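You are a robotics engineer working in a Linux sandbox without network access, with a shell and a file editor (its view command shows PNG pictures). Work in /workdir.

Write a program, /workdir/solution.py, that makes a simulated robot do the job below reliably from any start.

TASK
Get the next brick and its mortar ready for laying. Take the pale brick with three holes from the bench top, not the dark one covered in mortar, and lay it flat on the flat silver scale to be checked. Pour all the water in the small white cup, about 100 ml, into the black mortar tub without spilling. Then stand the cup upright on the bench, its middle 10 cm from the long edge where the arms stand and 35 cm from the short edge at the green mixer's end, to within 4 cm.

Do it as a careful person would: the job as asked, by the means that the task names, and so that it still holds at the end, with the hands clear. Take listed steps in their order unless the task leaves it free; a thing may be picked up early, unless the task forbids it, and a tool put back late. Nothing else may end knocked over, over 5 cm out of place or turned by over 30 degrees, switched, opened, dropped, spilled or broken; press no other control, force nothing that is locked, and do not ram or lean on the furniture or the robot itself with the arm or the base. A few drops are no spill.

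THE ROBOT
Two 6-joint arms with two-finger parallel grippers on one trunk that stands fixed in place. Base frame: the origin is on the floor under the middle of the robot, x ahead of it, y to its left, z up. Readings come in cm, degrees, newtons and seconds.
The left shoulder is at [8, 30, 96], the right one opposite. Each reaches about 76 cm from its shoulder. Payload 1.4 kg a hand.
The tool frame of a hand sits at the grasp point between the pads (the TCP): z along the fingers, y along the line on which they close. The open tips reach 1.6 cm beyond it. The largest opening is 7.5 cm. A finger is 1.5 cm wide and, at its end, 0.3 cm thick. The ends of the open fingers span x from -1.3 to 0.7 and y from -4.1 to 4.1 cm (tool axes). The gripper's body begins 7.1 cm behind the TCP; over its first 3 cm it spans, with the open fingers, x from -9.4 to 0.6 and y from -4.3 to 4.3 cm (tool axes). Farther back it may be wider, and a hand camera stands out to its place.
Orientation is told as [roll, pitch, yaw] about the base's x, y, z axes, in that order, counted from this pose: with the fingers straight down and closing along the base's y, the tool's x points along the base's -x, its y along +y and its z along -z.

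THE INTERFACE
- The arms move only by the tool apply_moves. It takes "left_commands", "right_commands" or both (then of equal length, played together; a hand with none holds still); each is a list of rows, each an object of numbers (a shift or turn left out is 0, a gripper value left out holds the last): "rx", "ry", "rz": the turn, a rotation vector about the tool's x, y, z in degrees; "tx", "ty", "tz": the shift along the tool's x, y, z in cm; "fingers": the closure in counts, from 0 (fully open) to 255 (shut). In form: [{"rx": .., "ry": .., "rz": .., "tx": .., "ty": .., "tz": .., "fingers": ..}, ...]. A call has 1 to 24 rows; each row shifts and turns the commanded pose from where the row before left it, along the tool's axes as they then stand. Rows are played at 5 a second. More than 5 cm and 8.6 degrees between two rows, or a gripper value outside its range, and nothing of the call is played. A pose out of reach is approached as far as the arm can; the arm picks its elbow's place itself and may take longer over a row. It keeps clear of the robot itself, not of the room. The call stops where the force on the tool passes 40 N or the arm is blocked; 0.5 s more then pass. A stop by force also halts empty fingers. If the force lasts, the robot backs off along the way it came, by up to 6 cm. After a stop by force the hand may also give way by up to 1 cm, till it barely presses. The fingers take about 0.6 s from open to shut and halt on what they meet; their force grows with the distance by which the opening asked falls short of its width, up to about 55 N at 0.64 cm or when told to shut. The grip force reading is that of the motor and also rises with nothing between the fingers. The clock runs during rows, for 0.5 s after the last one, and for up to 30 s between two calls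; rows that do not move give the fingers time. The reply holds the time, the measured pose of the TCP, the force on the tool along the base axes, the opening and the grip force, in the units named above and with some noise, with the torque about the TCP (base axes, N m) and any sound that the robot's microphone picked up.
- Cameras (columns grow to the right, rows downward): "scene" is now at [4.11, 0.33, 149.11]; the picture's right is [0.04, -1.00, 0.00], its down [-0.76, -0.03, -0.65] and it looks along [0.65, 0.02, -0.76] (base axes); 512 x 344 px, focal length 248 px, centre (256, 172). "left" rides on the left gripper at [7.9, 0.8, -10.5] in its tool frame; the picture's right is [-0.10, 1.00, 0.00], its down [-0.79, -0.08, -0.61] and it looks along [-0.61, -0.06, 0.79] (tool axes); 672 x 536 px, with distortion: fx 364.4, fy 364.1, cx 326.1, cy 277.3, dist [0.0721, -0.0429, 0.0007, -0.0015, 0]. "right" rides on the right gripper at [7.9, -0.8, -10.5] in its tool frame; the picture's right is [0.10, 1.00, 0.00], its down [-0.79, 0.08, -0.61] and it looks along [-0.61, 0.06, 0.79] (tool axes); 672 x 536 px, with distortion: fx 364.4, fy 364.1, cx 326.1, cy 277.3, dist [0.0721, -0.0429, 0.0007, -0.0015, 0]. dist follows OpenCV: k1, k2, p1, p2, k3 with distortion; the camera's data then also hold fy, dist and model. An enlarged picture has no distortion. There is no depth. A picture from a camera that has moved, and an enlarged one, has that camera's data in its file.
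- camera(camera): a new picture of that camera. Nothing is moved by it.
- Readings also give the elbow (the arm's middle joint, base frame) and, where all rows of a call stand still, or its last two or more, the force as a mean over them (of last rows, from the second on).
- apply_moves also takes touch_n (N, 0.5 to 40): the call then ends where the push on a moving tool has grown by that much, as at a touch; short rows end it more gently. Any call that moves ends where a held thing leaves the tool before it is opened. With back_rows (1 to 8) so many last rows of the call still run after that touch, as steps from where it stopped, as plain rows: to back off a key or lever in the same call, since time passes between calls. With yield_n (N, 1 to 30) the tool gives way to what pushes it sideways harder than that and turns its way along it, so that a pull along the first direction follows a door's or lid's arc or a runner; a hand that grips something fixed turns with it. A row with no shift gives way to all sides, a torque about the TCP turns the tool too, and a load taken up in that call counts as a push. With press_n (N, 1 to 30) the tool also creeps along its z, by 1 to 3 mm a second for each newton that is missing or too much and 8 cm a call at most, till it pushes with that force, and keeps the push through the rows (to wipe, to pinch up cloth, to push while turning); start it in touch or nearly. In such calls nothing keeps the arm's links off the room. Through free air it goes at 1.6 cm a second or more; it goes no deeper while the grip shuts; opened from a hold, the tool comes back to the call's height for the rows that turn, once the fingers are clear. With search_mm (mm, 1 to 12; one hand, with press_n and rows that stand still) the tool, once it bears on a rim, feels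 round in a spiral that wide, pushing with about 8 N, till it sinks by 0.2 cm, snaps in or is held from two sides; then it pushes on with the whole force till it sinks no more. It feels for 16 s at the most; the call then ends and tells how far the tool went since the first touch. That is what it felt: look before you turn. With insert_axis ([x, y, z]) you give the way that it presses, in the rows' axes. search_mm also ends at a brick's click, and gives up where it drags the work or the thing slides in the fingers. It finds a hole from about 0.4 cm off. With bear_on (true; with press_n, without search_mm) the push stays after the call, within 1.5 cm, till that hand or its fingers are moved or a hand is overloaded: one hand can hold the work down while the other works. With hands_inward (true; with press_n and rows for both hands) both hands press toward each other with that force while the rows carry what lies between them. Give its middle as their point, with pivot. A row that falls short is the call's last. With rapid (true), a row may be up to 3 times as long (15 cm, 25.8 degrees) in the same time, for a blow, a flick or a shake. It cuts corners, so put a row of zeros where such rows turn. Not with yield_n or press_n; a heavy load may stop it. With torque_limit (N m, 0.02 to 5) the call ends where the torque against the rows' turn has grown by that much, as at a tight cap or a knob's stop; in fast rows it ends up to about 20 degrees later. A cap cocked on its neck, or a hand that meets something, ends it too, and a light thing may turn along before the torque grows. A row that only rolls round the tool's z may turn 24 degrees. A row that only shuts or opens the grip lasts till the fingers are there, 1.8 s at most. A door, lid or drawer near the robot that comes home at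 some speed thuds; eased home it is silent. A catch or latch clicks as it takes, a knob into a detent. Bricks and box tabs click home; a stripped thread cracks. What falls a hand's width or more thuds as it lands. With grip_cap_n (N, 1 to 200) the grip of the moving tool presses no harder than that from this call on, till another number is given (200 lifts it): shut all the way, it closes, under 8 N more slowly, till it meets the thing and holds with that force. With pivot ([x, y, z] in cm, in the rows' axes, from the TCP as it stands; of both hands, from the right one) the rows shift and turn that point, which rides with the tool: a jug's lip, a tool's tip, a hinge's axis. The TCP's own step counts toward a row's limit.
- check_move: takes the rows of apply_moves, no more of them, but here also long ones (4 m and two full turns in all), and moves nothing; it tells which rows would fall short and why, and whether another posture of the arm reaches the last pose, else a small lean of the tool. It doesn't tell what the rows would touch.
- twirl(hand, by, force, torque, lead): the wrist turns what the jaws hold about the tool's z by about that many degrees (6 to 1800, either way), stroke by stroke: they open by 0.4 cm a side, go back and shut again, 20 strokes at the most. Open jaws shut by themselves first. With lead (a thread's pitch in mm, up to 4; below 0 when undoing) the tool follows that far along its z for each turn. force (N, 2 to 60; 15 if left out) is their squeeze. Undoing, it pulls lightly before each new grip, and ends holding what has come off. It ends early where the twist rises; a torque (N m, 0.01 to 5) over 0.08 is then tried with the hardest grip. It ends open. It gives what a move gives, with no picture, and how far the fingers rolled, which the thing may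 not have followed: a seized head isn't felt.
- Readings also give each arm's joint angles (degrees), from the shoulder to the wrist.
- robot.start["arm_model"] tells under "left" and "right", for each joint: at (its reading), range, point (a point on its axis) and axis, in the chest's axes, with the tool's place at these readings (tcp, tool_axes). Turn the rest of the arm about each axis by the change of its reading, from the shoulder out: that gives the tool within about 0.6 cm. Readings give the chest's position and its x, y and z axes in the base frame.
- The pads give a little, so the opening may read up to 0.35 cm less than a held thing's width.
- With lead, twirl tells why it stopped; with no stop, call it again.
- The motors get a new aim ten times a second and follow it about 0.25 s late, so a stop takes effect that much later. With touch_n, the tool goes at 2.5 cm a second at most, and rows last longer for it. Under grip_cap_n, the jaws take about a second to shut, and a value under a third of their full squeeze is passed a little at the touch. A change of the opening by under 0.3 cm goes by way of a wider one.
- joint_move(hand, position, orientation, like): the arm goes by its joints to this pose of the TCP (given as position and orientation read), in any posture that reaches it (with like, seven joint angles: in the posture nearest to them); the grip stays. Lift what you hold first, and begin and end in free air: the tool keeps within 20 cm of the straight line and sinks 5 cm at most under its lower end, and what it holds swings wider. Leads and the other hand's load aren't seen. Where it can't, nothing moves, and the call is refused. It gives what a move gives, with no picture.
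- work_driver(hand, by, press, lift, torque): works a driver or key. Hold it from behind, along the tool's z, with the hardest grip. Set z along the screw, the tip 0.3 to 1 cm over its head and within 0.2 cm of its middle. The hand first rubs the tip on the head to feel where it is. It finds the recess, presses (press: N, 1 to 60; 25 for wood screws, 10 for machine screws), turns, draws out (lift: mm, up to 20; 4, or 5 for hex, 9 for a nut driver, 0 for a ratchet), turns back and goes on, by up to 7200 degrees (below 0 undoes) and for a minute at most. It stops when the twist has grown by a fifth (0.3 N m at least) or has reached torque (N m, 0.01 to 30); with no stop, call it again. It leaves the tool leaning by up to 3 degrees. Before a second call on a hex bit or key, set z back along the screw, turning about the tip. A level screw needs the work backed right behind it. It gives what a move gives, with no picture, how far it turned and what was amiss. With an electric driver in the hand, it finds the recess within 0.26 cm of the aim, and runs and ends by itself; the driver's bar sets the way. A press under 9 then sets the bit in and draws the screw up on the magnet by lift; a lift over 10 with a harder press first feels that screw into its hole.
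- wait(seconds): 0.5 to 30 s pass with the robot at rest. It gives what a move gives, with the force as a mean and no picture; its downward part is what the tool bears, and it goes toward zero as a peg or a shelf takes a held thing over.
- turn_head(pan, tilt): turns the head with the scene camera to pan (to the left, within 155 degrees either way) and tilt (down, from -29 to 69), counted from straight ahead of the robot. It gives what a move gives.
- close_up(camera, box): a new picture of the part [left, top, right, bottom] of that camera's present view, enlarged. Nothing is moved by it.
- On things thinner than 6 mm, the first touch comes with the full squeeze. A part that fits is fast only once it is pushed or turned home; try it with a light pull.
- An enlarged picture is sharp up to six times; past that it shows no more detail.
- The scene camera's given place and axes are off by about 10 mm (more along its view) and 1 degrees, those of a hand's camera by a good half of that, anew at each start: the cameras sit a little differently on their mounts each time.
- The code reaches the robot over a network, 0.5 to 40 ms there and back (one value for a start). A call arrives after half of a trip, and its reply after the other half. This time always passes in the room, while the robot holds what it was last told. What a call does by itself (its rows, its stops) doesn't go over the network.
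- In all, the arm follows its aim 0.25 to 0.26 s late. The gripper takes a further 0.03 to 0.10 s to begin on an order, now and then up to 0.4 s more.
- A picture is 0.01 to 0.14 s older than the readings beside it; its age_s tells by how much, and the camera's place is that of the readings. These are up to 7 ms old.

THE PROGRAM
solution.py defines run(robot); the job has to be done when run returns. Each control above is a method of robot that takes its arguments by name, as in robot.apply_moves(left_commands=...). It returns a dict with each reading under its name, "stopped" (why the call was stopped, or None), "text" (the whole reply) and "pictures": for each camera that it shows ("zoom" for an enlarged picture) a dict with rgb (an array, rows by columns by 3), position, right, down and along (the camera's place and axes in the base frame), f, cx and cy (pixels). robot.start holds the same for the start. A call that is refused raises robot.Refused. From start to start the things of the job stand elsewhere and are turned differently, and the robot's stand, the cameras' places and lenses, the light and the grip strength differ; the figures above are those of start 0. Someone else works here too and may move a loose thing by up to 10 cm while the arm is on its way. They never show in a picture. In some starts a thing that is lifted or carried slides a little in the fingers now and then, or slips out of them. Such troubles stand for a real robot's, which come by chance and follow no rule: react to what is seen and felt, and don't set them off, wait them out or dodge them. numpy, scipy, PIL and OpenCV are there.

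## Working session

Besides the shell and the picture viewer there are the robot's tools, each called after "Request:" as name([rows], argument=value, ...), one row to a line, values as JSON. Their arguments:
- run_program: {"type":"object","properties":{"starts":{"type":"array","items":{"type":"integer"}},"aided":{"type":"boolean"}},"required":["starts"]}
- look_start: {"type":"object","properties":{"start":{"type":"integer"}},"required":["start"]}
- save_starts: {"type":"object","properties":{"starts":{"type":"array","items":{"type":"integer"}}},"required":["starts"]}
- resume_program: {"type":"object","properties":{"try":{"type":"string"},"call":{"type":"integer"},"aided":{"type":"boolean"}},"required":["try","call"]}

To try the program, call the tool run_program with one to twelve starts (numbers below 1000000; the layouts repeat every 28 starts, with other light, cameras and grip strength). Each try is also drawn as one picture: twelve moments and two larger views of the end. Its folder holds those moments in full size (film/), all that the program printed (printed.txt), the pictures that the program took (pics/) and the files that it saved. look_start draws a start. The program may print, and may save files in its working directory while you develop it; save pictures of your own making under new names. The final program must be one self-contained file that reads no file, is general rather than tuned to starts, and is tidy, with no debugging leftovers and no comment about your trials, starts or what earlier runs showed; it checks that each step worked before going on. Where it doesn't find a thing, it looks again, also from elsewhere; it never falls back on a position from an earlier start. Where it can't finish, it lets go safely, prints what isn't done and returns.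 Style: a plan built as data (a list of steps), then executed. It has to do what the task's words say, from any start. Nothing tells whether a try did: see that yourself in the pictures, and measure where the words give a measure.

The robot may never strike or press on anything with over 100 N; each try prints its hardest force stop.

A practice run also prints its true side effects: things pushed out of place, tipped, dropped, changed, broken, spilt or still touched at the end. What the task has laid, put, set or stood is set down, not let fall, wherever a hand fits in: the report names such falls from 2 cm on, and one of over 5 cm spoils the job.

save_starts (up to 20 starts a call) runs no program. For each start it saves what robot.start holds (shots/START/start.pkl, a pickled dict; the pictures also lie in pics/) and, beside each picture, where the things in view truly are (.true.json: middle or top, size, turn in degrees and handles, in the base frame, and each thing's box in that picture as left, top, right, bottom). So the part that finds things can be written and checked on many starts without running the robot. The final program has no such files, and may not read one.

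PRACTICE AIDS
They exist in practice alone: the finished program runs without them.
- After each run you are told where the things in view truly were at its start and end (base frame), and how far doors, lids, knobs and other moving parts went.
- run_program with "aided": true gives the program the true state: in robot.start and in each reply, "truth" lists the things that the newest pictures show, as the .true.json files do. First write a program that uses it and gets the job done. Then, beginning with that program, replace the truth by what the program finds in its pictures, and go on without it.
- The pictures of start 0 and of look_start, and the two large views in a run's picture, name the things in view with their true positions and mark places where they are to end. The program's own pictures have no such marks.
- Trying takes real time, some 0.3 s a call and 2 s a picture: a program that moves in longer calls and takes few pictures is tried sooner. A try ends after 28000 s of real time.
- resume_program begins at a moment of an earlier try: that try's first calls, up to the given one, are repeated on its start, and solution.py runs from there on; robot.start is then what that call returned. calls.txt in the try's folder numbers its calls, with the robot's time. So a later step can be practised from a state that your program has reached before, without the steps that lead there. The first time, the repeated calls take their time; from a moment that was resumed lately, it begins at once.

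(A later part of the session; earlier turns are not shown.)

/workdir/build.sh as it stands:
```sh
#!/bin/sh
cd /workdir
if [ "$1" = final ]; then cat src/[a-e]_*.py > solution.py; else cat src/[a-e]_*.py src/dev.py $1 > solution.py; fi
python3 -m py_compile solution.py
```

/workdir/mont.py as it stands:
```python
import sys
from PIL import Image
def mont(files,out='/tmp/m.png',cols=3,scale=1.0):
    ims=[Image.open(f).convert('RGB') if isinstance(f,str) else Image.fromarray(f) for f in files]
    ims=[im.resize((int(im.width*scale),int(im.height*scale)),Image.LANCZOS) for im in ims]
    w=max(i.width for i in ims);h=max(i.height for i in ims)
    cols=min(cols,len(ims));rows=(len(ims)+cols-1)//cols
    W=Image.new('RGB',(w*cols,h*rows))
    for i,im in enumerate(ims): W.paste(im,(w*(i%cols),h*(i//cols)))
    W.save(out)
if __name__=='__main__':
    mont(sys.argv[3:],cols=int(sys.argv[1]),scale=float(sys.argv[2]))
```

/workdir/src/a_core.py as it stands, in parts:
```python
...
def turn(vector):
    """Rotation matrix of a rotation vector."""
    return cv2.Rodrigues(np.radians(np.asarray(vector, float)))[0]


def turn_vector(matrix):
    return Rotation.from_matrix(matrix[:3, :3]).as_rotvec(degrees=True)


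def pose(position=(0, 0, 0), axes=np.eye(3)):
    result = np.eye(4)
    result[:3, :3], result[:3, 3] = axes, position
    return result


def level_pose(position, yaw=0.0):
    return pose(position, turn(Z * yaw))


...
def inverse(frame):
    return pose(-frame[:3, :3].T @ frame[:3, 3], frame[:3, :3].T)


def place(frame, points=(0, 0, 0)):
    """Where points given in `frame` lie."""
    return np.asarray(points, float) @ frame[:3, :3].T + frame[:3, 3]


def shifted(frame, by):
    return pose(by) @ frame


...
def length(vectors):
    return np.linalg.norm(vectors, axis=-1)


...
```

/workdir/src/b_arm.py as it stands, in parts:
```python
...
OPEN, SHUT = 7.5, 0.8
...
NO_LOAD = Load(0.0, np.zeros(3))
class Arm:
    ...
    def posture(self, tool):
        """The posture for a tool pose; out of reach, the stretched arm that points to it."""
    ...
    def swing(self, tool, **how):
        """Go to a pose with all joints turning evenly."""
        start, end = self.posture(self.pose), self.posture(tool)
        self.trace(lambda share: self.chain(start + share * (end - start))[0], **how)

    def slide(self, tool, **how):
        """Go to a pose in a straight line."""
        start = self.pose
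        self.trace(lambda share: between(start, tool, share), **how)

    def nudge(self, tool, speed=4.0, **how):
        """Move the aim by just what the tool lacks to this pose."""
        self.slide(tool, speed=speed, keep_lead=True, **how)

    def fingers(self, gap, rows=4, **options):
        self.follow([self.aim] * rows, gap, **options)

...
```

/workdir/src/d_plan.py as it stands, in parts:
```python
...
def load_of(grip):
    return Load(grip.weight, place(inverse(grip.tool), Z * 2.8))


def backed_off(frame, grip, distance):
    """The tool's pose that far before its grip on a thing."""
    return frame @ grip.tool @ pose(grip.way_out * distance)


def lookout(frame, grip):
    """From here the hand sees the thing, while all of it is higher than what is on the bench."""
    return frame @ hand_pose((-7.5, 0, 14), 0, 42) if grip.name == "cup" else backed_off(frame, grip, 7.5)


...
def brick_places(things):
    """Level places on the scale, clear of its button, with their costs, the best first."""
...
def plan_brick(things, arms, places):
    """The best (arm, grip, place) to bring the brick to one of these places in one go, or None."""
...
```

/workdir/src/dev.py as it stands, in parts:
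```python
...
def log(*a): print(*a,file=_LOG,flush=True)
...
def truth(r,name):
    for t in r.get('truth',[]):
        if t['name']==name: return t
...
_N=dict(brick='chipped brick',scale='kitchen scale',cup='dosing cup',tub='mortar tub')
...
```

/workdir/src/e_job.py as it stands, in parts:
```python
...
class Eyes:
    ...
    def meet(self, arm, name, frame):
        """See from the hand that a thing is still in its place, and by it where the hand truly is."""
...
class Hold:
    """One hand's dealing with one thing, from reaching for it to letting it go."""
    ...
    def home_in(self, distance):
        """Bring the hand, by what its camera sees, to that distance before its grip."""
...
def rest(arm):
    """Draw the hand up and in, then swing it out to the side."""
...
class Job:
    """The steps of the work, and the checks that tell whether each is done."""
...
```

Request:
run_program(starts=[0,2,10], aided=true)

```text
start 0: the program ran to its end; ended at 180 s after 102 calls; force stops 0; side effects: none; picture: runs/009_start0/film.png
truly, at the start (base frame, cm): chipped brick middle [58.9, -31.5, 90.8], turned 114.0 degrees; kitchen scale middle [56.0, -7.4, 88.9], turned -90.0 degrees; dosing cup middle [43.6, 12.2, 92.3], turned -92.0 degrees; mortar tub middle [60.0, 12.6, 92.8], turned -90.0 degrees; bench front strip top [50.5, -28.0, 88.0], turned -90.0 degrees; kitchen scale tare button middle [47.3, -13.9, 89.9], slid to -0.0 (shut 0.0, open 0.2); top tool chest drawer middle [55.2, 11.5, 64.6], slid to 0.0 (shut 0.0, open 37.5); measuring jug middle [73.0, 20.6, 95.2], turned 90.0 degrees
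truly, at the end (base frame, cm): chipped brick middle [62.8, -28.1, 90.8], turned 98.0 degrees; kitchen scale middle [56.0, -7.4, 88.9], turned -90.0 degrees; dosing cup middle [43.6, 12.2, 92.3], turned -92.0 degrees; mortar tub middle [60.0, 12.6, 92.8], turned -90.0 degrees; bench front strip top [50.5, -28.0, 88.0], turned -90.0 degrees; gauging trowel middle [48.0, -80.5, 90.8], turned -90.0 degrees
truly, parts that move: kitchen scale tare button slides from 0 (shut) to 2 (open) mm: -0 at the start, -0 to -0 on the way, -0 at the end; top tool chest drawer slides from 0 (shut) to 375 (open) mm: 0 at the start, 0 to 0 on the way, 0 at the end; mixer switch turns from -60 (shut) to 60 (open) degrees: -60 at the start, -60 to -60 on the way, -60 at the end; belt start button slides from 0 (shut) to 4 (open) mm: -0 at the start, -0 to -0 on the way, -0 at the end; belt direction switch turns from -35 (shut) to 35 (open) degrees: -35 at the start, -35 to -35 on the way, -35 at the end; belt stop button slides from 0 (shut) to 4 (open) mm: -0 at the start, -0 to -0 on the way, -0 at the end; emergency stop slides from 0 (shut) to 7 (open) mm: 0 at the start, 0 to 0 on the way, 0 at the end; belt speed switch turns from -35 (shut) to 35 (open) degrees: -35 at the start, -35 to -35 on the way, -35 at the end
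lay the pale brick flat on the scale: the right arm stopped: stopped in row 17 (right hand): the arm was blocked; the commanded pose is now the measured one
lay the pale brick flat on the scale: the brick is no longer before the hand
lay the pale brick flat on the scale: the brick is no longer before the hand
lay the pale brick flat on the scale: the brick is no longer where it was seen
lay the pale brick flat on the scale: the brick is no longer where it was seen
lay the pale brick flat on the scale: the brick is no longer where it was seen
Not done: lay the pale brick flat on the scale; pour the cup's water into the mortar tub; stand the cup upright at its place; see that the brick still lies on the scale

start 2: the program ran to its end; ended at 220 s after 153 calls; force stops 0; side effects: none; picture: runs/009_start2/film.png
truly, at the start (base frame, cm): chipped brick middle [46.2, -54.2, 90.8], turned 72.0 degrees; kitchen scale middle [56.0, -30.4, 88.9], turned -90.0 degrees; dosing cup middle [42.5, -9.5, 92.3], turned -38.0 degrees; mortar tub middle [60.0, -10.4, 92.8], turned -90.0 degrees; bench front strip top [50.5, -33.0, 88.0], turned -90.0 degrees; gauging trowel middle [48.0, -85.5, 90.8], turned -90.0 degrees; top tool chest drawer middle [55.2, 6.5, 64.6], slid to 0.0 (shut 0.0, open 37.5)
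truly, at the end (base frame, cm): chipped brick middle [56.4, -30.4, 92.6], turned 89.0 degrees; kitchen scale middle [56.0, -30.4, 88.9], turned -90.0 degrees; dosing cup middle [42.8, -9.5, 92.3], turned -38.0 degrees; mortar tub middle [60.0, -10.4, 92.8], turned -90.0 degrees; bench front strip top [50.5, -33.0, 88.0], turned -90.0 degrees; gauging trowel middle [48.0, -85.5, 90.8], turned -90.0 degrees; kitchen scale tare button middle [47.3, -36.9, 89.9], slid to -0.0 (shut 0.0, open 0.2)
truly, parts that move: top tool chest drawer slides from 0 (shut) to 375 (open) mm: 0 at the start, 0 to 0 on the way, 0 at the end; mixer switch turns from -60 (shut) to 60 (open) degrees: -60 at the start, -60 to -60 on the way, -60 at the end; kitchen scale tare button slides from 0 (shut) to 2 (open) mm: -0 at the start, -0 to -0 on the way, -0 at the end; belt start button slides from 0 (shut) to 4 (open) mm: -0 at the start, -0 to -0 on the way, -0 at the end; belt stop button slides from 0 (shut) to 4 (open) mm: -0 at the start, -0 to -0 on the way, -0 at the end; belt direction switch turns from -35 (shut) to 35 (open) degrees: -35 at the start, -35 to -35 on the way, -35 at the end; belt speed switch turns from -35 (shut) to 35 (open) degrees: -35 at the start, -35 to -35 on the way, -35 at the end; emergency stop slides from 0 (shut) to 7 (open) mm: 0 at the start, 0 to 0 on the way, 0 at the end
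Not done: pour the cup's water into the mortar tub; stand the cup upright at its place; see that the brick still lies on the scale

start 10: the program ran to its end; ended at 221 s after 147 calls; force stops 0; side effects: feed brick tipped; feed brick on the floor; feed brick was dropped, not set down; chipped brick was let fall 80 cm into its place; picture: runs/009_start10/film.png
truly, at the start (base frame, cm): chipped brick middle [46.0, -33.4, 90.8], turned -160.0 degrees; kitchen scale middle [54.3, -12.0, 88.9], turned -90.0 degrees; dosing cup middle [40.6, 5.8, 92.3], turned -160.0 degrees; mortar tub middle [58.3, 8.0, 92.8], turned -90.0 degrees; bench front strip top [45.5, -28.0, 88.0], turned -90.0 degrees; gauging trowel middle [43.0, -80.5, 90.8], turned -90.0 degrees; top tool chest drawer middle [50.2, 11.5, 64.6], slid to 0.0 (shut 0.0, open 37.5); measuring jug middle [71.3, 16.0, 95.2], turned 90.0 degrees
truly, at the end (base frame, cm): kitchen scale middle [54.3, -12.0, 88.9], turned -90.0 degrees; dosing cup middle [40.6, 5.8, 92.3], turned -160.0 degrees; mortar tub middle [58.3, 8.0, 92.8], turned -90.0 degrees; bench front strip top [45.5, -28.0, 88.0], turned -90.0 degrees; gauging trowel middle [43.0, -80.5, 90.8], turned -90.0 degrees; belt start button middle [65.4, -60.6, 94.3], slid to -0.0 (shut 0.0, open 0.4); belt stop button middle [65.4, -67.2, 94.3], slid to -0.0 (shut 0.0, open 0.4)
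truly, parts that move: top tool chest drawer slides from 0 (shut) to 375 (open) mm: 0 at the start, 0 to 0 on the way, 0 at the end; mixer switch turns from -60 (shut) to 60 (open) degrees: -60 at the start, -60 to -60 on the way, -60 at the end; belt start button slides from 0 (shut) to 4 (open) mm: -0 at the start, -0 to -0 on the way, -0 at the end; belt stop button slides from 0 (shut) to 4 (open) mm: -0 at the start, -0 to -0 on the way, -0 at the end; kitchen scale tare button slides from 0 (shut) to 2 (open) mm: -0 at the start, -0 to -0 on the way, -0 at the end; belt direction switch turns from -35 (shut) to 35 (open) degrees: -35 at the start, -35 to -35 on the way, -35 at the end; belt speed switch turns from -35 (shut) to 35 (open) degrees: -35 at the start, -35 to -35 on the way, -35 at the end
lay the pale brick flat on the scale: the right arm stopped: stopped in row 8 (right hand): the arm was blocked; the commanded pose is now the measured one
lay the pale brick flat on the scale: the right arm stopped: stopped in row 10 (right hand): the arm was blocked; the commanded pose is now the measured one
lay the pale brick flat on the scale: cannot see the brick
lay the pale brick flat on the scale: cannot see the brick
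lay the pale brick flat on the scale: cannot see the brick
lay the pale brick flat on the scale: cannot see the brick
lay the pale brick flat on the scale: cannot see the brick
Not done: lay the pale brick flat on the scale; pour the cup's water into the mortar tub; stand the cup upright at its place; see that the brick still lies on the scale
```

```bash
cd /workdir; cat > lg.sh <<'E'
#!/bin/sh
# lg.sh folder from-pattern count
sed -n "/${2:-== take}/,\$p" /workdir/runs/$1/log.txt | sed 's/  */ /g; s/\[ /[/g; s/ \]/]/g' | cut -c1-${W:-210} | head -${3:-60}
E
chmod +x lg.sh; ./lg.sh 009_start0 "== take" 58
```

```text
== take brick right w2.1 [2.65 0.14 5.1] lean 32.0 roll 0.0 [58.86 -31.41 88.] yaw 114.2 up [0. 0.]
 mv r 37.8 p [56.03 -29.83 100.76] dq [-0.1 -0.9 0.8 -0.3 -0.4 -0.4] give [0.2 0. 0.1 0.5 0.3 -0.5] F [-0.1, 0.6, 0.0] gap 7.47 lee 12 
 find h fingers 0.94 [56.37 -29.62 101.06] yaw -156.0 up [28.3 11.7]
 find h brick 0.76 [59.06 -31.1 88.24] yaw 112.0 up [-1.2 -1.7]
 zero [0.35 2.2 -3.75 3.37 -0.64 2.59] [0. -0.06 -0.21]
 mv r 41.5 p [57. -29.52 95.81] dq [-0.1 0.6 -0.3 0.4 -0.3 0.3] give [-0.4 -0.6 -1. -5.3 -1.1 0.5] F [3.6, -1.0, 2.0] gap 4.29 lee 24 
 find h brick 0.70 [59.03 -31.46 88.06] yaw 114.1 up [-0.1 -0.]
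 track [2.6 1.05 7.76] lean 31.1 roll -0.1
 mv r 43.6 p [57.62 -29.22 95.08] dq [-0. 0.1 -0.6 0.5 -0.4 0.4] give [-0. -0.6 -0.7 -3.7 -0.2 0.5] F [2.3, -0.1, 1.6] gap 4.29 lee 28 
 mv r 45.4 p [57.8 -29.12 93.98] dq [-0.1 -0.7 -0.2 0.1 -0.2 0.3] give [-0.1 -0.3 0.2 2.6 -0.5 -0.1] F [-2.4, -0.4, 0.9] gap 4.29 lee 31 
 mv r 46.9 p [57.82 -29.07 93.01] dq [-0.2 -0.8 0. -0. -0. 0.3] give [-0. -0. 0.5 3.7 -0. 0.] F [-2.9, -0.2, 0.2] gap 4.29 lee 31 
 find h brick 0.66 [59.22 -31.35 87.96] yaw 114.1 up [-0.2 -0.2]
 track [2.67 0.33 5.06] lean 32.0 roll 0.0
 mv r 49.5 p [57.87 -29.05 92.92] dq [-0.1 -0.7 0. -0.2 -0. 0.3] give [-0.4 -0.1 0.8 5.9 -0.6 0.1] F [-5.7, -1.2, 0.0] gap 2.23 lee 31 
 TRUE brick [58.9, -31.5, 90.8] yaw 114.0 tilt 0 z [88.0, 93.7] est [59.09 -31.39 87.82] yaw 114.1 up [-0.2 -0.2]
 find h brick 0.62 [59.89 -31.87 88.68] yaw 114.3 up [10.8 4.9]
 SLID brick [3.4 1.54 4.01] lean 44.2 roll 0.1 t 49.5 at [59.89 -31.87 88.68]
 mv r 55.5 p [54.71 -29.23 93.49] dq [-0. 5.2 4.1 11.3 -0.7 -1.7] give [0.4 1. 1. 4.8 -1.9 1.] F [-1.0, 1.1, -2.3] gap 2.23 lee 54 [('stops so far', 1)]
!! the right arm stopped: stopped in row 17 (right hand): the arm was blocked; the commanded pose is now the measured one
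 TRUE brick [55.5, -31.3, 91.1] yaw 114.0 tilt 3 z [88.0, 94.2] est [57.03 -31.86 89.29] yaw 114.1 up [6.6 2.3]
## lay the pale brick flat on the scale: the right arm stopped: stopped in row 17 (right hand): the arm was blocked; the commanded pose is now the measured one
== put [59.22 -31.35 87.96] yaw 114.1 up [0. 0.]
 mv r 57.5 p [55.11 -29.27 93.86] dq [0.2 7.7 4.8 16.7 -3.5 -2.2] give [1. 4.4 4.7 17.5 -2.1 -0.3] F [-7.1, 3.1, -12.6] gap 2.23 lee 53 [('stops so far', 1)]
 find h brick 0.70 [55.44 -33.84 89.89] yaw 112.9 up [5.9 0.7]
 SLID brick [4.45 -1.09 3.97] lean 44.0 roll -0.4 t 57.5 at [55.44 -33.84 89.89]
 mv r 60.7 p [57.85 -27.62 94.49] dq [-0.9 9.8 6. 19.1 -2.9 -4.] give [-0.4 5.6 5.6 21.5 -3.2 -1.3] F [-8.3, -1.2, -15.3] gap 2.23 lee 47 [('stops so far', 1)]
 find h brick 0.73 [60.13 -30.66 90.13] yaw 112.1 up [3.9 -0.3]
 SLID brick [3.8 1.22 4.17] lean 44.8 roll 0.5 t 60.7 at [60.13 -30.66 90.13]
 mv r 65.1 p [56.05 -27.88 93.69] dq [-0. 5.4 4.1 11.8 -1.1 -1.7] give [0.8 0.8 0.9 4. -2.8 2.4] F [-1.6, 2.2, -2.2] gap 2.23 lee 52 [('stops so far', 2)]
!! the right arm stopped: stopped in row 8 (right hand): the arm was blocked; the commanded pose is now the measured one
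 mv r 66.5 p [56.07 -27.88 93.52] dq [0.2 5.3 3.4 12.5 -1.7 -1.6] give [0.7 0. -0.1 -0.3 -4.6 3.] F [1.0, 2.5, 0.2] gap 2.23 lee 52 [('stops so far', 2)]
 mv r 67.8 p [56.08 -27.86 93.52] dq [0.2 4.7 3.4 12.7 -1.6 -1.6] give [0.7 -0.9 -1.1 -3. -2.5 3.] F [3.4, 1.8, 3.7] gap 2.23 lee 53 [('stops so far', 2)]
 mv r 69.1 p [56.06 -27.87 93.51] dq [0.1 4.1 3.4 12.8 -1.4 -1.6] give [0.5 -1.4 -1.2 -1.2 -2.4 2.3] F [1.5, 1.4, 5.5] gap 2.23 lee 54 [('stops so far', 2)]
 mv r 70.5 p [56.06 -27.88 93.5] dq [0.1 3.7 3. 13.3 -1.3 -1.6] give [0.1 -2. -2. -3.8 -3.3 2.6] F [3.6, 0.3, 7.6] gap 2.23 lee 55 [('stops so far', 2)]
 mv r 71.8 p [56.02 -27.86 93.54] dq [0. 3. 3.1 13.3 -1.1 -1.7] give [-0.1 -2.1 -1.8 -2.4 -3.4 2.7] F [2.2, -0.6, 8.1] gap 2.23 lee 56 [('stops so far', 2)]
 mv r 73.1 p [55.99 -27.88 93.54] dq [-0.1 2.2 3.4 13.1 -0.7 -1.8] give [-0.3 -2.9 -2.5 -3.9 -3. 2.5] F [2.6, -1.2, 10.9] gap 2.23 lee 57 [('stops so far', 2)]
== release True [58.51 -30.87 89.29] yaw 115.9 up [3.2 1.5]
 mv r 75.9 p [55.53 -27.71 93.3] dq [-0. -1.1 2.5 -1.8 0.7 -0.2] give [-0.9 -4.3 -4.2 -12.2 -3.9 4.9] F [5.5, -3.0, 13.9] gap 2.23 lee 48 [('stops so far', 2)]
 mv r 77.2 p [55.4 -27.73 93.39] dq [-0.2 -1.1 2.1 -2.2 0.6 -0.2] give [-0.7 -4.1 -4.3 -12.6 -1.1 4.] F [6.7, -2.9, 14.0] gap 2.23 lee 50 [('stops so far', 2)]
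 mv r 78.7 p [55.11 -26.99 93.13] dq [0.2 -1.1 2.5 -2.2 1.8 -0.7] give [-0.2 -4. -3.9 -12.5 -0.6 3.1] F [4.6, -0.7, 12.3] gap 4.29 lee 50 [('stops so far', 2)]
 mv r 80.9 p [51.94 -27.91 93.9] dq [0.2 4.7 2.1 1.3 2.5 -1.2] give [0.6 0.2 -0.5 -4.4 0.7 1.3] F [3.7, 1.8, -1.0] gap 4.3 lee 39 [('stops so far', 2)]
 mv r 82.9 p [44.5 -27.51 96.93] dq [-0.9 7.4 -2.4 11.8 3.8 -3.1] give [-0.4 -0.1 -1.1 -7.6 -1.2 0.5] F [5.3, -1.1, 0.4] gap 4.29 lee 32 [('stops so far', 2)]
 mv r 86.1 p [18.65 -58.65 104.28] dq [3. 6.4 -9. 15.9 -13.3 1.3] give [0.2 0.4 0.2 -1. 1.1 -0.2] F [0.9, -0.3, -1.8] gap 7.49 lee 19 [('stops so far', 2)]
 find H brick 0.85 [48.6 -30.73 88.03] yaw 115.0 up [0. 0.]
 find H scale 0.96 [56.07 -7.37 87.89] yaw 0.0 up [0. 0.]
== take brick right w2.1 [-2.65 0.14 5.1] lean 32.0 roll 0.0 [48.62 -30.74 88.] yaw 115.1 up [0. 0.]
 mv r 91.9 p [43.44 -33.14 95.54] dq [-0.6 5.5 1.1 10.8 0.7 -2.3] give [-0.1 0.3 1. 5.6 -0.9 -0.4] F [-4.0, 0.1, -1.2] gap 7.49 lee 22 [('stops so far', 2)]
 find h brick 0.75 [48.96 -30.88 88.14] yaw 116.0 up [0.6 -0.2]
 zero [0.67 0.25 -0.61 1.14 -0.99 1.26] [-0.18 0.1 0.03]
 mv r 95.7 p [43.16 -32.86 94.54] dq [-1.2 0.5 0.8 13.2 1.2 -2.6] give [-1. -4.5 -3.4 -0.6 1.9 -0.6] F [-0.8, -3.7, 18.4] gap 4.29 lee 29 [('stops so far', 2)]
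 find h brick 0.70 [48.59 -30.75 87.82] yaw 114.9 up [-0. 0.1]
 track [0.36 5.81 6.72] lean 22.3 roll 9.9
 mv r 98.8 p [43.4 -32.86 94.58] dq [-2. 0.4 1.7 25.6 1.9 -4.6] give [-1.5 -4.4 -1.5 13.4 1. -2.] F [-11.2, -4.6, 18.9] gap 4.31 lee 43 [('stops so far', 2)]
 find h brick 0.73 [48.83 -30.78 87.87] yaw 114.9 up [-0.2 0.3]
 track [0.35 5.8 6.71] lean 22.5 roll 8.8
 mv r 102.1 p [50.81 -32.63 95.09] dq [-0.9 2. 2.7 20.6 2.8 -3.5] give [-0.3 -2.2 0.6 13.8 2.1 -1.1] F [-13.4, -0.7, 7.9] gap 4.32 lee 55 [('stops so far', 2)]
 find h brick 0.20 [47.67 -30.67 88.55] yaw 115.1 up [-0.7 0.8]
## lay the pale brick flat on the scale: the brick is no longer before the hand
```

```bash
cd /workdir; ./lg.sh 009_start10 "== take" 400 | grep -v "find H" | sed 's/give \[[^]]*\]//' | head -75
```

```text
== take brick right w2.9 [0.05 3.06 5.1] lean 44.0 roll 0.0 [46.1 -33.37 88.] yaw 19.6 up [0. 0.]
 mv r 37.8 p [42.2 -31.78 99.75] dq [-0.3 0.4 -0.2 0.3 -0.3 0.]  F [3.0, -1.1, 1.9] gap 7.51 lee 40 
 find h fingers 0.86 [41.82 -31.58 99.87] yaw -160.9 up [37.3 12.7]
 find h brick 0.80 [46.34 -33.51 88.02] yaw 21.6 up [-0.5 1.4]
 zero [-0.32 -0.01 -0.15 0.2 0.01 -2.3] [-0.08 -0.03 0.06]
 mv r 41.8 p [44.04 -30.91 96.44] dq [-0. -0.2 -0.6 0.3 -0. -0.5]  F [-1.4, -0.2, 0.5] gap 5.09 lee 49 
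 find h brick 0.73 [46.15 -33.41 87.96] yaw 19.6 up [-0.1 0.1]
 track [-1.14 3.04 8.48] lean 44.3 roll 0.2
 mv r 44.0 p [44.52 -30.64 94.33] dq [0.1 -0.3 -0.4 0.3 0. -0.2]  F [0.2, -0.6, 2.1] gap 5.09 lee 47 
 mv r 45.5 p [45.08 -30.67 93.38] dq [-0.2 -0.2 -0.7 0.6 0.2 0.3]  F [2.8, -0.8, 2.5] gap 5.09 lee 46 
 mv r 46.8 p [45.14 -30.62 93.11] dq [-0.3 -0.6 -0.9 1.3 0.1 0.4]  F [-0.6, -1.8, 5.5] gap 5.1 lee 46 
 find h brick 0.64 [46.09 -33.41 87.95] yaw 19.5 up [0.1 0.1]
 track [0.02 2.94 5.16] lean 44.0 roll -0.2
 mv r 49.7 p [45.12 -30.52 93.13] dq [-0.1 -0.7 -0.8 1.2 -0.2 -0.]  F [-1.7, -0.1, 5.3] gap 3.03 lee 46 
 TRUE brick [46.0, -33.5, 90.8] yaw -161.0 tilt 0 z [88.0, 93.7] est [46.08 -33.44 88.04] yaw 19.2 up [0. 0.2]
 find h brick 0.53 [45.69 -31.82 88.44] yaw 18.2 up [1.9 -0.6]
 SLID brick [-0.26 1.51 4.65] lean 45.5 roll -1.4 t 49.7 at [45.69 -31.82 88.44]
 mv r 54.1 p [44.97 -31.61 96.01] dq [0.5 5.3 5. 11.7 -1.7 -2.2]  F [-1.0, 1.2, -19.8] gap 3.03 lee 55 
 TRUE brick [45.7, -34.3, 93.2] yaw -160.0 tilt 1 z [90.1, 96.2] est [45.53 -32.86 91.31] yaw 19.2 up [2.2 -1.1]
 find h brick 0.57 [47.16 -35.03 90.8] yaw 19.2 up [6.2 0.2]
 SLID brick [-1.47 4.11 4.96] lean 49.7 roll -1.5 t 54.1 at [47.16 -35.03 90.8]
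 mv r 58.3 p [39.49 -30.06 93.82] dq [0. 3.4 3.8 9.2 -1.8 -0.6]  F [-1.8, 0.4, -7.2] gap 3.07 lee 47 [('stops so far', 1)]
!! the right arm stopped: stopped in row 8 (right hand): the arm was blocked; the commanded pose is now the measured one
 TRUE brick [40.2, -32.8, 91.1] yaw -161.0 tilt 3 z [88.0, 94.2] est [41.07 -33.38 88.34] yaw 19.1 up [12.1 -1.2]
## lay the pale brick flat on the scale: the right arm stopped: stopped in row 8 (right hand): the arm was blocked; the commanded pose is now the measured one
== put [46.09 -33.41 87.95] yaw 19.5 up [0. 0.]
 mv r 60.6 p [42.31 -30.03 95.42] dq [0.1 5.5 5.7 14.5 -2.4 -1.9]  F [2.8, -0.6, -16.7] gap 3.03 lee 48 [('stops so far', 1)]
 find h brick 0.56 [47.06 -34.85 91.09] yaw 18.5 up [0.8 -6.7]
 SLID brick [-2.87 6.54 3.67] lean 44.5 roll -6.2 t 60.6 at [47.06 -34.85 91.09]
 mv r 63.1 p [41.74 -28.09 96.46] dq [-0.3 6.2 5.3 14. 0.4 -2.7]  F [8.5, 0.0, -14.4] gap 3.03 lee 44 [('stops so far', 1)]
 find h brick 0.61 [45.85 -31.86 91.65] yaw 19.0 up [3. 5.]
 SLID brick [-3.02 4.59 4.9] lean 49.6 roll -1.9 t 63.1 at [45.85 -31.86 91.65]
 mv r 67.3 p [37.8 -29.8 93.53] dq [-0. 3.3 3.8 9.1 -1.4 -0.7]  F [-2.6, 0.4, -4.8] gap 3.05 lee 43 [('stops so far', 2)]
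!! the right arm stopped: stopped in row 7 (right hand): the arm was blocked; the commanded pose is now the measured one
 mv r 68.6 p [37.81 -29.81 93.52] dq [-0. 3. 2.8 10.4 -1.3 -0.6]  F [-0.6, 0.2, -1.5] gap 3.05 lee 43 [('stops so far', 2)]
== release True [40.96 -33.19 87.79] yaw 19.0 up [12.5 -0.1]
 mv r 71.1 p [37.63 -29.73 93.2] dq [0.7 0.1 0.4 -0. -1.2 -0.2]  F [-3.0, 1.3, 5.8] gap 3.05 lee 40 [('stops so far', 2)]
 mv r 72.5 p [37.62 -29.72 93.17] dq [0.1 -0.1 0.1 -0.1 -0.1 0.1]  F [-2.5, 2.7, 8.6] gap 3.05 lee 39 [('stops so far', 2)]
 mv r 74.0 p [37.61 -29.69 92.78] dq [0.2 0.7 0.2 -0.3 -0.2 -0.2]  F [0.9, 0.2, 7.0] gap 5.06 lee 39 [('stops so far', 2)]
 mv r 76.3 p [34.78 -30.28 96.6] dq [0.1 2.2 1.9 1.3 -0.3 -0.7]  F [-0.2, 0.0, -3.2] gap 5.06 lee 30 [('stops so far', 2)]
 mv r 78.0 p [33.98 -30.37 99.94] dq [-0.4 2. 1.8 0.8 0.3 -0.2]  F [-1.2, 0.0, -1.5] gap 5.06 lee 21 [('stops so far', 2)]
 mv r 80.8 p [21. -59.72 103.15] dq [0.8 0.6 0.7 1.3 -3.8 0.6]  F [-1.4, 3.5, -1.2] gap 7.47 lee 16 [('stops so far', 2)]
== take brick right w2.9 [0.05 3.06 5.1] lean 44.0 roll 0.0 [38.58 -32.52 88.] yaw 19.3 up [0. 0.]
 mv r 86.4 p [33.76 -30.76 98.27] dq [-0. 1.9 0.5 2.4 -1.3 -1.1]  F [3.2, -0.9, 1.7] gap 7.47 lee 35 [('stops so far', 2)]
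 find h brick 0.76 [38.48 -32.47 88.] yaw 19.4 up [0.2 -0.]
 zero [-0.36 -0.07 0.04 -0.19 -0.01 -2.35] [-0.01 -0.02 0.04]
 mv r 90.2 p [35.35 -30.2 95.35] dq [-0.2 0. 0.1 2.7 -0.8 -0.5]  F [-3.4, -0.3, 5.9] gap 5.08 lee 36 [('stops so far', 2)]
 find h brick 0.68 [38.59 -32.52 87.92] yaw 19.2 up [-0. 0.]
 track [-2.28 3.26 7.43] lean 41.2 roll 1.1
 mv r 92.3 p [36.04 -29.98 94.94] dq [-0.1 1.1 0.9 2.7 -0.8 -0.5]  F [-0.9, -0.3, 1.0] gap 5.1 lee 35 [('stops so far', 2)]
 find h brick 0.65 [38.63 -32.56 88.] yaw 19.2 up [-0.2 0.]
 track [-1.59 3.27 6.95] lean 42.3 roll 0.8
 mv r 94.3 p [36.27 -29.84 95.25] dq [0.3 1.7 1.8 2. -0.9 -0.6]  F [0.8, 0.0, -2.1] gap 5.1 lee 36 [('stops so far', 2)]
 find h brick 0.66 [38.64 -32.61 88.01] yaw 19.2 up [-0.1 0.1]
 track [-1.31 3.38 7.24] lean 43.2 roll 0.4
 mv r 96.4 p [36.59 -30.17 96.06] dq [0.3 1.9 1.6 1.7 -1.1 -0.6]  F [-0.3, 1.3, -1.3] gap 5.1 lee 37 [('stops so far', 2)]
 find h brick 0.72 [38.65 -32.71 88.02] yaw 19.0 up [-0.1 0.1]
 track [-1.11 3.05 8.06] lean 44.1 roll -0.2
 mv r 98.6 p [37.28 -30.12 95.22] dq [-0.1 1. 0.9 2.4 -0.5 -0.1]  F [-0.4, -0.2, 2.2] gap 5.1 lee 35 [('stops so far', 2)]
 mv r 100.3 p [37.42 -29.76 93.39] dq [-0.1 0.4 1.5 2. -0.4 -0.4]  F [0.5, -0.1, 2.4] gap 5.1 lee 33 [('stops so far', 2)]
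 mv r 101.6 p [37.65 -29.77 93.14] dq [-0.2 -0.1 1.5 2.4 -0.3 -0.3]  F [-7.4, 0.7, 3.2] gap 5.04 lee 33 [('stops so far', 2)]
 find h brick 0.67 [38.53 -32.57 87.97] yaw 18.9 up [0. 0.1]
 track [0.06 2.92 5.17] lean 44.3 roll -0.0
 mv r 104.2 p [37.68 -29.7 93.13] dq [-0.2 -0. 1.5 2.4 -0. -0.2]  F [-6.9, -0.4, 4.5] gap 3.03 lee 33 [('stops so far', 2)]
 TRUE brick [38.5, -32.6, 90.8] yaw -161.0 tilt 0 z [88.0, 93.7] est [38.67 -32.59 88.03] yaw 19.3 up [-0.3 -0.1]
 find h brick 0.65 [36.47 -33.58 86.79] yaw 19.3 up [12.8 1.3]
 SLID brick [0.98 3.61 6.53] lean 57.0 roll -3.0 t 104.2 at [36.47 -33.58 86.79]
 mv r 108.9 p [36.95 -29.22 96.19] dq [-0.1 5.7 5.8 18.1 -1.6 -2.2]  F [1.4, 0.1, -19.4] gap 3.03 lee 30 [('stops so far', 2)]
 TRUE brick [37.8, -32.1, 93.5] yaw -162.0 tilt 5 z [89.7, 97.3] est [36.38 -33.04 89.72] yaw 18.1 up [6.7 0.7]
 find h brick 0.69 [37.87 -32.58 89.52] yaw 18.2 up [7. -0.9]
 SLID brick [-0.57 3.83 6.45] lean 56.9 roll -4.7 t 108.9 at [37.87 -32.58 89.52]
 mv r 113.5 p [31.98 -28.69 93.76] dq [0. 2.5 3.9 9.7 0.3 -1.9]  F [-3.6, 0.7, -9.6] gap 3.02 lee 29 [('stops so far', 3)]
!! the right arm stopped: stopped in row 10 (right hand): the arm was blocked; the commanded pose is now the measured one
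 TRUE brick [32.6, -31.4, 91.1] yaw -162.0 tilt 3 z [87.7, 94.4] est [31.82 -31.94 86.98] yaw 18.3 up [15.8 -2.]
## lay the pale brick flat on the scale: the right arm stopped: stopped in row 10 (right hand): the arm was blocked; the commanded pose is now the measured one
```

```bash
cd /workdir; cat > exp.py <<'E'
def tthings(robot):
    tr=robot.start['truth'];th={}
    for k,n in _N.items():
        t=[t for t in tr if t['name']==n][0];th[k]=level_pose([*t['centre'][:2],88],t['yaw']+(90 if k=='scale' else 0))
    t=[t for t in tr if t['name']=='bench front strip'][0];th['corner']=level_pose(np.array(t['top'])+(-13,83,0))
    return th
def run(robot):
    j=Job(robot)
    for a in j.arms: rest(a)
    j.things.update(tthings(robot))
    arm,grip,_=plan_brick(j.things,j.arms,brick_places(j.things))
    h=j.hold=Hold(j.eyes,arm,grip,j.things['brick']);self=h
    arm.swing(lookout(self.origin, grip), speed=20, gap=OPEN)
    self.origin = self.eyes.meet(arm, grip.name, self.origin)
    self.home_in(3.2)
    for distance in (1.4, 0.3, -0.2): arm.nudge(backed_off(self.origin, grip, distance))
    arm.fingers(0, 7)
    grip=h.grip=grip._replace(tool=inverse(h.origin)@arm.pose)
    arm.load=load_of(grip)
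    def T(tag,f):
        try: f();ok='ok'
        except Setback as e:
            ok='BLOCK '+str(e)[20:50];arm.aim=arm.reading
        d=inverse(arm.reading)@arm.aim
        log('@@',tag,ok,'lag %.1f cm %.1f deg'%(length(place(d)),length(turn_vector(d))),(arm.posture(arm.reading)-arm.posture(arm.aim)).round(1),'z %.1f'%arm.pose[2,3],arm.reply['right_wrist_force'])
        return ok=='ok'
    at=lambda z,lean=0,dy=0:shifted(h.origin,(0,dy,z))@grip.tool@pose(axes=turn(Y*-lean))
    def up(): T('lift',lambda:arm.slide(at(3),speed=6))
    up()
    if not T('still',lambda:arm.fingers(0,24)): up()
    for sp in (4,1):
        if not T(f'up {sp}',lambda:arm.slide(at(5),speed=sp)): up()
        if not T(f'down {sp}',lambda:arm.slide(at(3),speed=sp)): up()
    for sp in (8,2):
        if not T(f'side {sp}',lambda:arm.slide(at(3.5,0,-5),speed=sp)): up()
        if not T(f'back {sp}',lambda:arm.slide(at(3.5),speed=sp)): up()
    for lean in range(2,14,2):
        if not T(f'lean {lean}',lambda:arm.slide(at(3.5+lean/6,lean),speed=3,spin=5)): break
    up()
    for spin in (5,10,20,35):
        if not T(f'tip {spin}',lambda:arm.slide(at(4.5,6),speed=6,spin=spin)): up()
        if not T(f'untip {spin}',lambda:arm.slide(at(3.5,0),speed=6,spin=spin)): up()
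    arm.load=NO_LOAD;arm.slide(at(0),speed=5)
E
./build.sh exp.py; d=runs/009_start0/pics; ls $d | grep right.png | head -8 | tr '\n' ' '; d=runs/009_start10/pics; ls $d | grep right.png | head -8| tr '\n' ' '; ./lg.sh 009_start2 "== take" 400 | grep -v "^ mv\|TRUE" | head -70 | cut -c1-110
```

```text
000_right.png 031_right.png 033_right.png 038_right.png 041_right.png 046_right.png 049_right.png 072_right.png 000_right.png 031_right.png 033_right.png 038_right.png 041_right.png 043_right.png 048_right.png 051_right.png == take brick right w2.1 [2.65 0.2 5.1] lean 28.0 roll 0.0 [46.22 -54.17 88.] yaw 72.2 up [0. 0.]
 find h fingers 0.83 [45.74 -50.75 100.84] yaw 161.8 up [25.7 -9.]
 find h brick 0.70 [46.89 -53.83 87.99] yaw 69.7 up [-2.2 -2.4]
 zero [1.07 -0.26 0.34 0.65 -2.2 2.74] [-0.32 0.17 -0.09]
 find h brick 0.67 [46.09 -54.38 88.01] yaw 72.0 up [-0.1 -0.1]
 track [2.94 0.62 8.87] lean 28.3 roll -0.7
 find h brick 0.67 [46.16 -54.43 88.] yaw 72.0 up [-0.3 -0.]
 track [2.74 0.66 8.33] lean 27.8 roll -0.1
 find h brick 0.66 [46.31 -54.37 87.99] yaw 72.0 up [-0.5 -0.1]
 track [2.61 0.36 4.87] lean 27.6 roll 0.3
 find h brick 0.69 [46.25 -54.4 88.] yaw 72.7 up [-0.7 -0.2]
 held brick [2.7 0.28 4.84] lean 27.3 roll 0.1 t 53.0 at [46.25 -54.4 88.]
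 find h brick 0.65 [46.11 -54.11 92.25] yaw 72.3 up [0.7 -0.8]
 held brick [2.67 0.2 4.84] lean 27.6 roll -0.0 t 56.9 at [46.11 -54.11 92.25]
 find H tub 0.95 [59.99 -10.42 88.02] yaw 0.0 up [0. 0.]
 find H scale 0.88 [56.07 -30.5 87.92] yaw -0.1 up [0. 0.]
 find h brick 0.68 [48.85 -48.42 91.7] yaw 76.7 up [0.5 -0.3]
 held brick [2.69 0.26 4.86] lean 27.4 roll -0.1 t 61.4 at [48.85 -48.42 91.7]
 find h brick 0.65 [48.82 -48.26 92.96] yaw 76.9 up [-1. 0.4]
 held brick [2.67 0.24 4.84] lean 27.0 roll -0.1 t 63.5 at [48.82 -48.26 92.96]
 find h brick 0.69 [50.52 -42.09 93.83] yaw 80.7 up [-0.4 -0.1]
 held brick [2.68 0.27 4.85] lean 27.2 roll -0.1 t 66.4 at [50.52 -42.09 93.83]
 find h brick 0.69 [50.74 -42.25 92.75] yaw 80.7 up [0.7 -0.3]
 held brick [2.69 0.27 4.86] lean 27.4 roll -0.1 t 68.5 at [50.74 -42.25 92.75]
 find h brick 0.72 [53.65 -36.41 92.74] yaw 85.7 up [-0.7 0.]
 held brick [2.67 0.25 4.84] lean 27.2 roll -0.1 t 71.2 at [53.65 -36.41 92.74]
 find h brick 0.72 [56.12 -30.25 92.58] yaw 90.0 up [-0.1 -0.]
 held brick [2.66 0.25 4.84] lean 27.3 roll -0.1 t 74.1 at [56.12 -30.25 92.58]
 find H scale 0.87 [55.92 -30.39 88.11] yaw -0.1 up [0. 0.]
== put [56. -30.46 89.7] yaw 89.9 up [0. 0.]
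 find h brick 0.72 [56.11 -30.38 92.67] yaw 89.8 up [-0.2 -0.1]
 held brick [2.67 0.25 4.84] lean 27.3 roll -0.1 t 76.7 at [56.11 -30.38 92.67]
 find h brick 0.74 [56.04 -30.51 91.52] yaw 89.7 up [0.2 0.]
 held brick [2.67 0.24 4.84] lean 27.3 roll -0.1 t 78.8 at [56.04 -30.51 91.52]
== release True [56.33 -30.45 90.23] yaw 89.7 up [-0.1 -0.]
 find H brick 0.88 [56.54 -30.46 89.63] yaw 89.0 up [0. 0.]
 find H scale 0.84 [56.01 -30.44 87.99] yaw -0.1 up [0. 0.]
 find H cup 0.92 [42.34 -9.53 88.34] yaw 0.0 up [0. 0.]
 find H tub 0.95 [60. -10.42 87.99] yaw 0.0 up [0. 0.]
== take cup right w6.1 [0. 0. 5.7] lean 60.0 roll 0.0 [42.58 -9.57 88.] yaw 29.2 up [0. 0.]
 find h cup 0.89 [41.83 -9.27 87.96] yaw 29.2 up [0.5 -2.]
 zero [1.91 1.68 -1.78 1.42 -4.25 3.42] [0.4 -0.16 -0.11]
 find h cup 0.77 [42.78 -9.47 88.05] yaw 29.2 up [0.1 -0.1]
 track [-5.69 0.07 8.9] lean 59.6 roll -0.5
 find h cup 0.75 [42.83 -9.38 87.89] yaw 29.2 up [0.2 -0.2]
 track [-2.84 -0.01 6.8] lean 59.4 roll -0.5
 find h cup 0.72 [42.8 -9.36 87.88] yaw 29.2 up [0.4 -0.3]
 track [-2.43 0.03 7.22] lean 60.2 roll -0.2
 find h cup 0.85 [42.85 -9.22 87.75] yaw 29.2 up [0.2 -0.2]
 track [0.06 -0.15 5.73] lean 59.9 roll 0.4
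 find h cup 0.71 [43.32 -9.15 87.95] yaw 29.4 up [-7.6 -4.2]
 SLID cup [0.74 0.07 5.7] lean 51.8 roll 1.0 t 118.2 at [43.32 -9.15 87.95]
 find h cup 0.81 [42.29 -9.62 99.73] yaw 29.3 up [3.4 2.5]
 held cup [0.58 0.02 5.79] lean 54.7 roll 1.6 t 122.3 at [42.29 -9.62 99.73]
 find h cup 0.86 [42.57 -9.34 100.16] yaw 29.1 up [5.4 2.9]
 SLID cup [0.33 0.02 5.9] lean 59.5 roll 1.3 t 124.8 at [42.57 -9.34 100.16]
 find h cup 0.89 [42.69 -9.27 100.36] yaw 29.0 up [1.3 0.5]
 held cup [0.27 0.03 5.91] lean 60.7 roll 1.2 t 127.0 at [42.69 -9.27 100.36]
 find H tub 0.78 [60.48 -10.41 87.6] yaw 0.0 up [0. 0.]
== way plan_pour Pour(yaw=np.float64(-0.07918441195743497), toward=np.float64(-55.079184411957435), aside=arra
 find h cup 0.89 [49.03 -6.75 100.79] yaw 14.7 up [-0.7 -0.6]
 held cup [0.28 0.04 5.92] lean 60.6 roll 1.0 t 130.5 at [49.03 -6.75 100.79]
 find h cup 0.86 [55.74 -3.98 100.82] yaw 0.2 up [-0.4 -0.4]
 held cup [0.27 0.04 5.92] lean 60.4 roll 1.0 t 133.3 at [55.74 -3.98 100.82]
 find h cup 0.85 [53.77 -2.2 100.62] yaw 2.7 up [15.3 -20.8]
 held cup [0.31 0.02 5.91] lean 59.6 roll 1.4 t 136.8 at [53.77 -2.2 100.62]
 find H tub 0.85 [60.07 -10.44 87.93] yaw 0.0 up [0. 0.]
 find h tub 0.54 [62.37 -9.71 90.61] yaw -0.0 up [-0.7 -0.8]
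== way plan_pour Pour(yaw=np.float64(-0.08543049997899388), toward=np.float64(-55.085430499979), aside=array([
 find h cup 0.82 [55.55 -4.16 100.12] yaw -0.3 up [0.9 0.7]
```

Request:
run_program(starts=[10], aided=true)

```text
start 10: the program crashed; ended at 13 s after 6 calls; force stops 0; side effects: none; picture: runs/010_start10/film.png
truly, at the start (base frame, cm): chipped brick middle [46.0, -33.4, 90.8], turned -160.0 degrees; kitchen scale middle [54.3, -12.0, 88.9], turned -90.0 degrees; dosing cup middle [40.6, 5.8, 92.3], turned -160.0 degrees; mortar tub middle [58.3, 8.0, 92.8], turned -90.0 degrees; bench front strip top [45.5, -28.0, 88.0], turned -90.0 degrees; gauging trowel middle [43.0, -80.5, 90.8], turned -90.0 degrees; top tool chest drawer middle [50.2, 11.5, 64.6], slid to 0.0 (shut 0.0, open 37.5); measuring jug middle [71.3, 16.0, 95.2], turned 90.0 degrees
truly, at the end (base frame, cm): chipped brick middle [43.4, -40.6, 90.8], turned -161.0 degrees; kitchen scale middle [54.3, -12.0, 88.9], turned -90.0 degrees; dosing cup middle [40.6, 5.8, 92.3], turned -160.0 degrees; mortar tub middle [58.3, 8.0, 92.8], turned -90.0 degrees; bench front strip top [45.5, -28.0, 88.0], turned -90.0 degrees; kitchen scale tare button middle [45.6, -18.5, 89.9], slid to -0.0 (shut 0.0, open 0.2)
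truly, parts that move: top tool chest drawer slides from 0 (shut) to 375 (open) mm: 0 at the start, 0 to 0 on the way, 0 at the end; mixer switch turns from -60 (shut) to 60 (open) degrees: -60 at the start, -60 to -60 on the way, -60 at the end; belt direction switch turns from -35 (shut) to 35 (open) degrees: -35 at the start, -35 to -35 on the way, -35 at the end; kitchen scale tare button slides from 0 (shut) to 2 (open) mm: -0 at the start, -0 to -0 on the way, -0 at the end
Traceback (most recent call last):
  File "solution.py", line 1280, in run
    self.origin = self.eyes.meet(arm, grip.name, self.origin)
                  ~~~~~~~~~~~~~~^^^^^^^^^^^^^^^^^^^^^^^^^^^^^
  File "solution.py", line 1242, in new
    try: r=old(self,*a,**k)
           ~~~^^^^^^^^^^^^^
  File "solution.py", line 902, in meet
    raise Setback(f"the {name} is no longer where it was seen")
<run_path>.Setback: the brick is no longer where it was seen
```

```bash
cd /workdir; python3 - <<'E'
s=open('exp.py').read()
s=s.replace('''    self.origin = self.eyes.meet(arm, grip.name, self.origin)
''','''    t=truth(arm.reply,_N['brick']);self.origin=level_pose([*t['centre'][:2],88],t['yaw'])
    arm.swing(lookout(self.origin, grip), speed=20, gap=OPEN)
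    self.origin = self.eyes.meet(arm, grip.name, self.origin)
''')
open('exp.py','w').write(s)
E
./build.sh exp.py; a=runs/009_start0/pics; b=runs/009_start10/pics; c=runs/009_start2/pics; ls $c | grep right.png | sed -n '24,29p' | tr '\n' ' '; python3 mont.py 3 0.75 $a/038_right.png $a/041_right.png $b/041_right.png $b/043_right.png $(ls $c/*right.png | sed -n '19p;25p')
```

```text
110_right.png 113_right.png 116_right.png 118_right.png 120_right.png 124_right.png 
```

Request:
run_program(starts=[10], aided=true)

```text
start 10: the program ran to its end; ended at 151 s after 60 calls; force stops 0; side effects: feed brick is still touched; picture: runs/011_start10/film.png
truly, at the start (base frame, cm): chipped brick middle [46.0, -33.4, 90.8], turned -160.0 degrees; kitchen scale middle [54.3, -12.0, 88.9], turned -90.0 degrees; dosing cup middle [40.6, 5.8, 92.3], turned -160.0 degrees; mortar tub middle [58.3, 8.0, 92.8], turned -90.0 degrees; bench front strip top [45.5, -28.0, 88.0], turned -90.0 degrees; gauging trowel middle [43.0, -80.5, 90.8], turned -90.0 degrees; top tool chest drawer middle [50.2, 11.5, 64.6], slid to 0.0 (shut 0.0, open 37.5); measuring jug middle [71.3, 16.0, 95.2], turned 90.0 degrees
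truly, at the end (base frame, cm): chipped brick middle [45.5, -33.6, 90.8], turned -162.0 degrees; kitchen scale middle [54.3, -12.0, 88.9], turned -90.0 degrees; dosing cup middle [40.6, 5.8, 92.3], turned -160.0 degrees; mortar tub middle [58.3, 8.0, 92.8], turned -90.0 degrees; bench front strip top [45.5, -28.0, 88.0], turned -90.0 degrees; kitchen scale tare button middle [45.6, -18.5, 89.9], slid to -0.0 (shut 0.0, open 0.2); belt direction switch middle [71.7, -60.6, 94.4], turned to -35.0 degrees (shut -35.0, open 35.0)
truly, parts that move: top tool chest drawer slides from 0 (shut) to 375 (open) mm: 0 at the start, 0 to 0 on the way, 0 at the end; mixer switch turns from -60 (shut) to 60 (open) degrees: -60 at the start, -60 to -60 on the way, -60 at the end; belt direction switch turns from -35 (shut) to 35 (open) degrees: -35 at the start, -35 to -35 on the way, -35 at the end; kitchen scale tare button slides from 0 (shut) to 2 (open) mm: -0 at the start, -0 to -0 on the way, -0 at the end; belt speed switch turns from -35 (shut) to 35 (open) degrees: -35 at the start, -35 to -35 on the way, -35 at the end; emergency stop slides from 0 (shut) to 7 (open) mm: 0 at the start, 0 to 0 on the way, 0 at the end
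```

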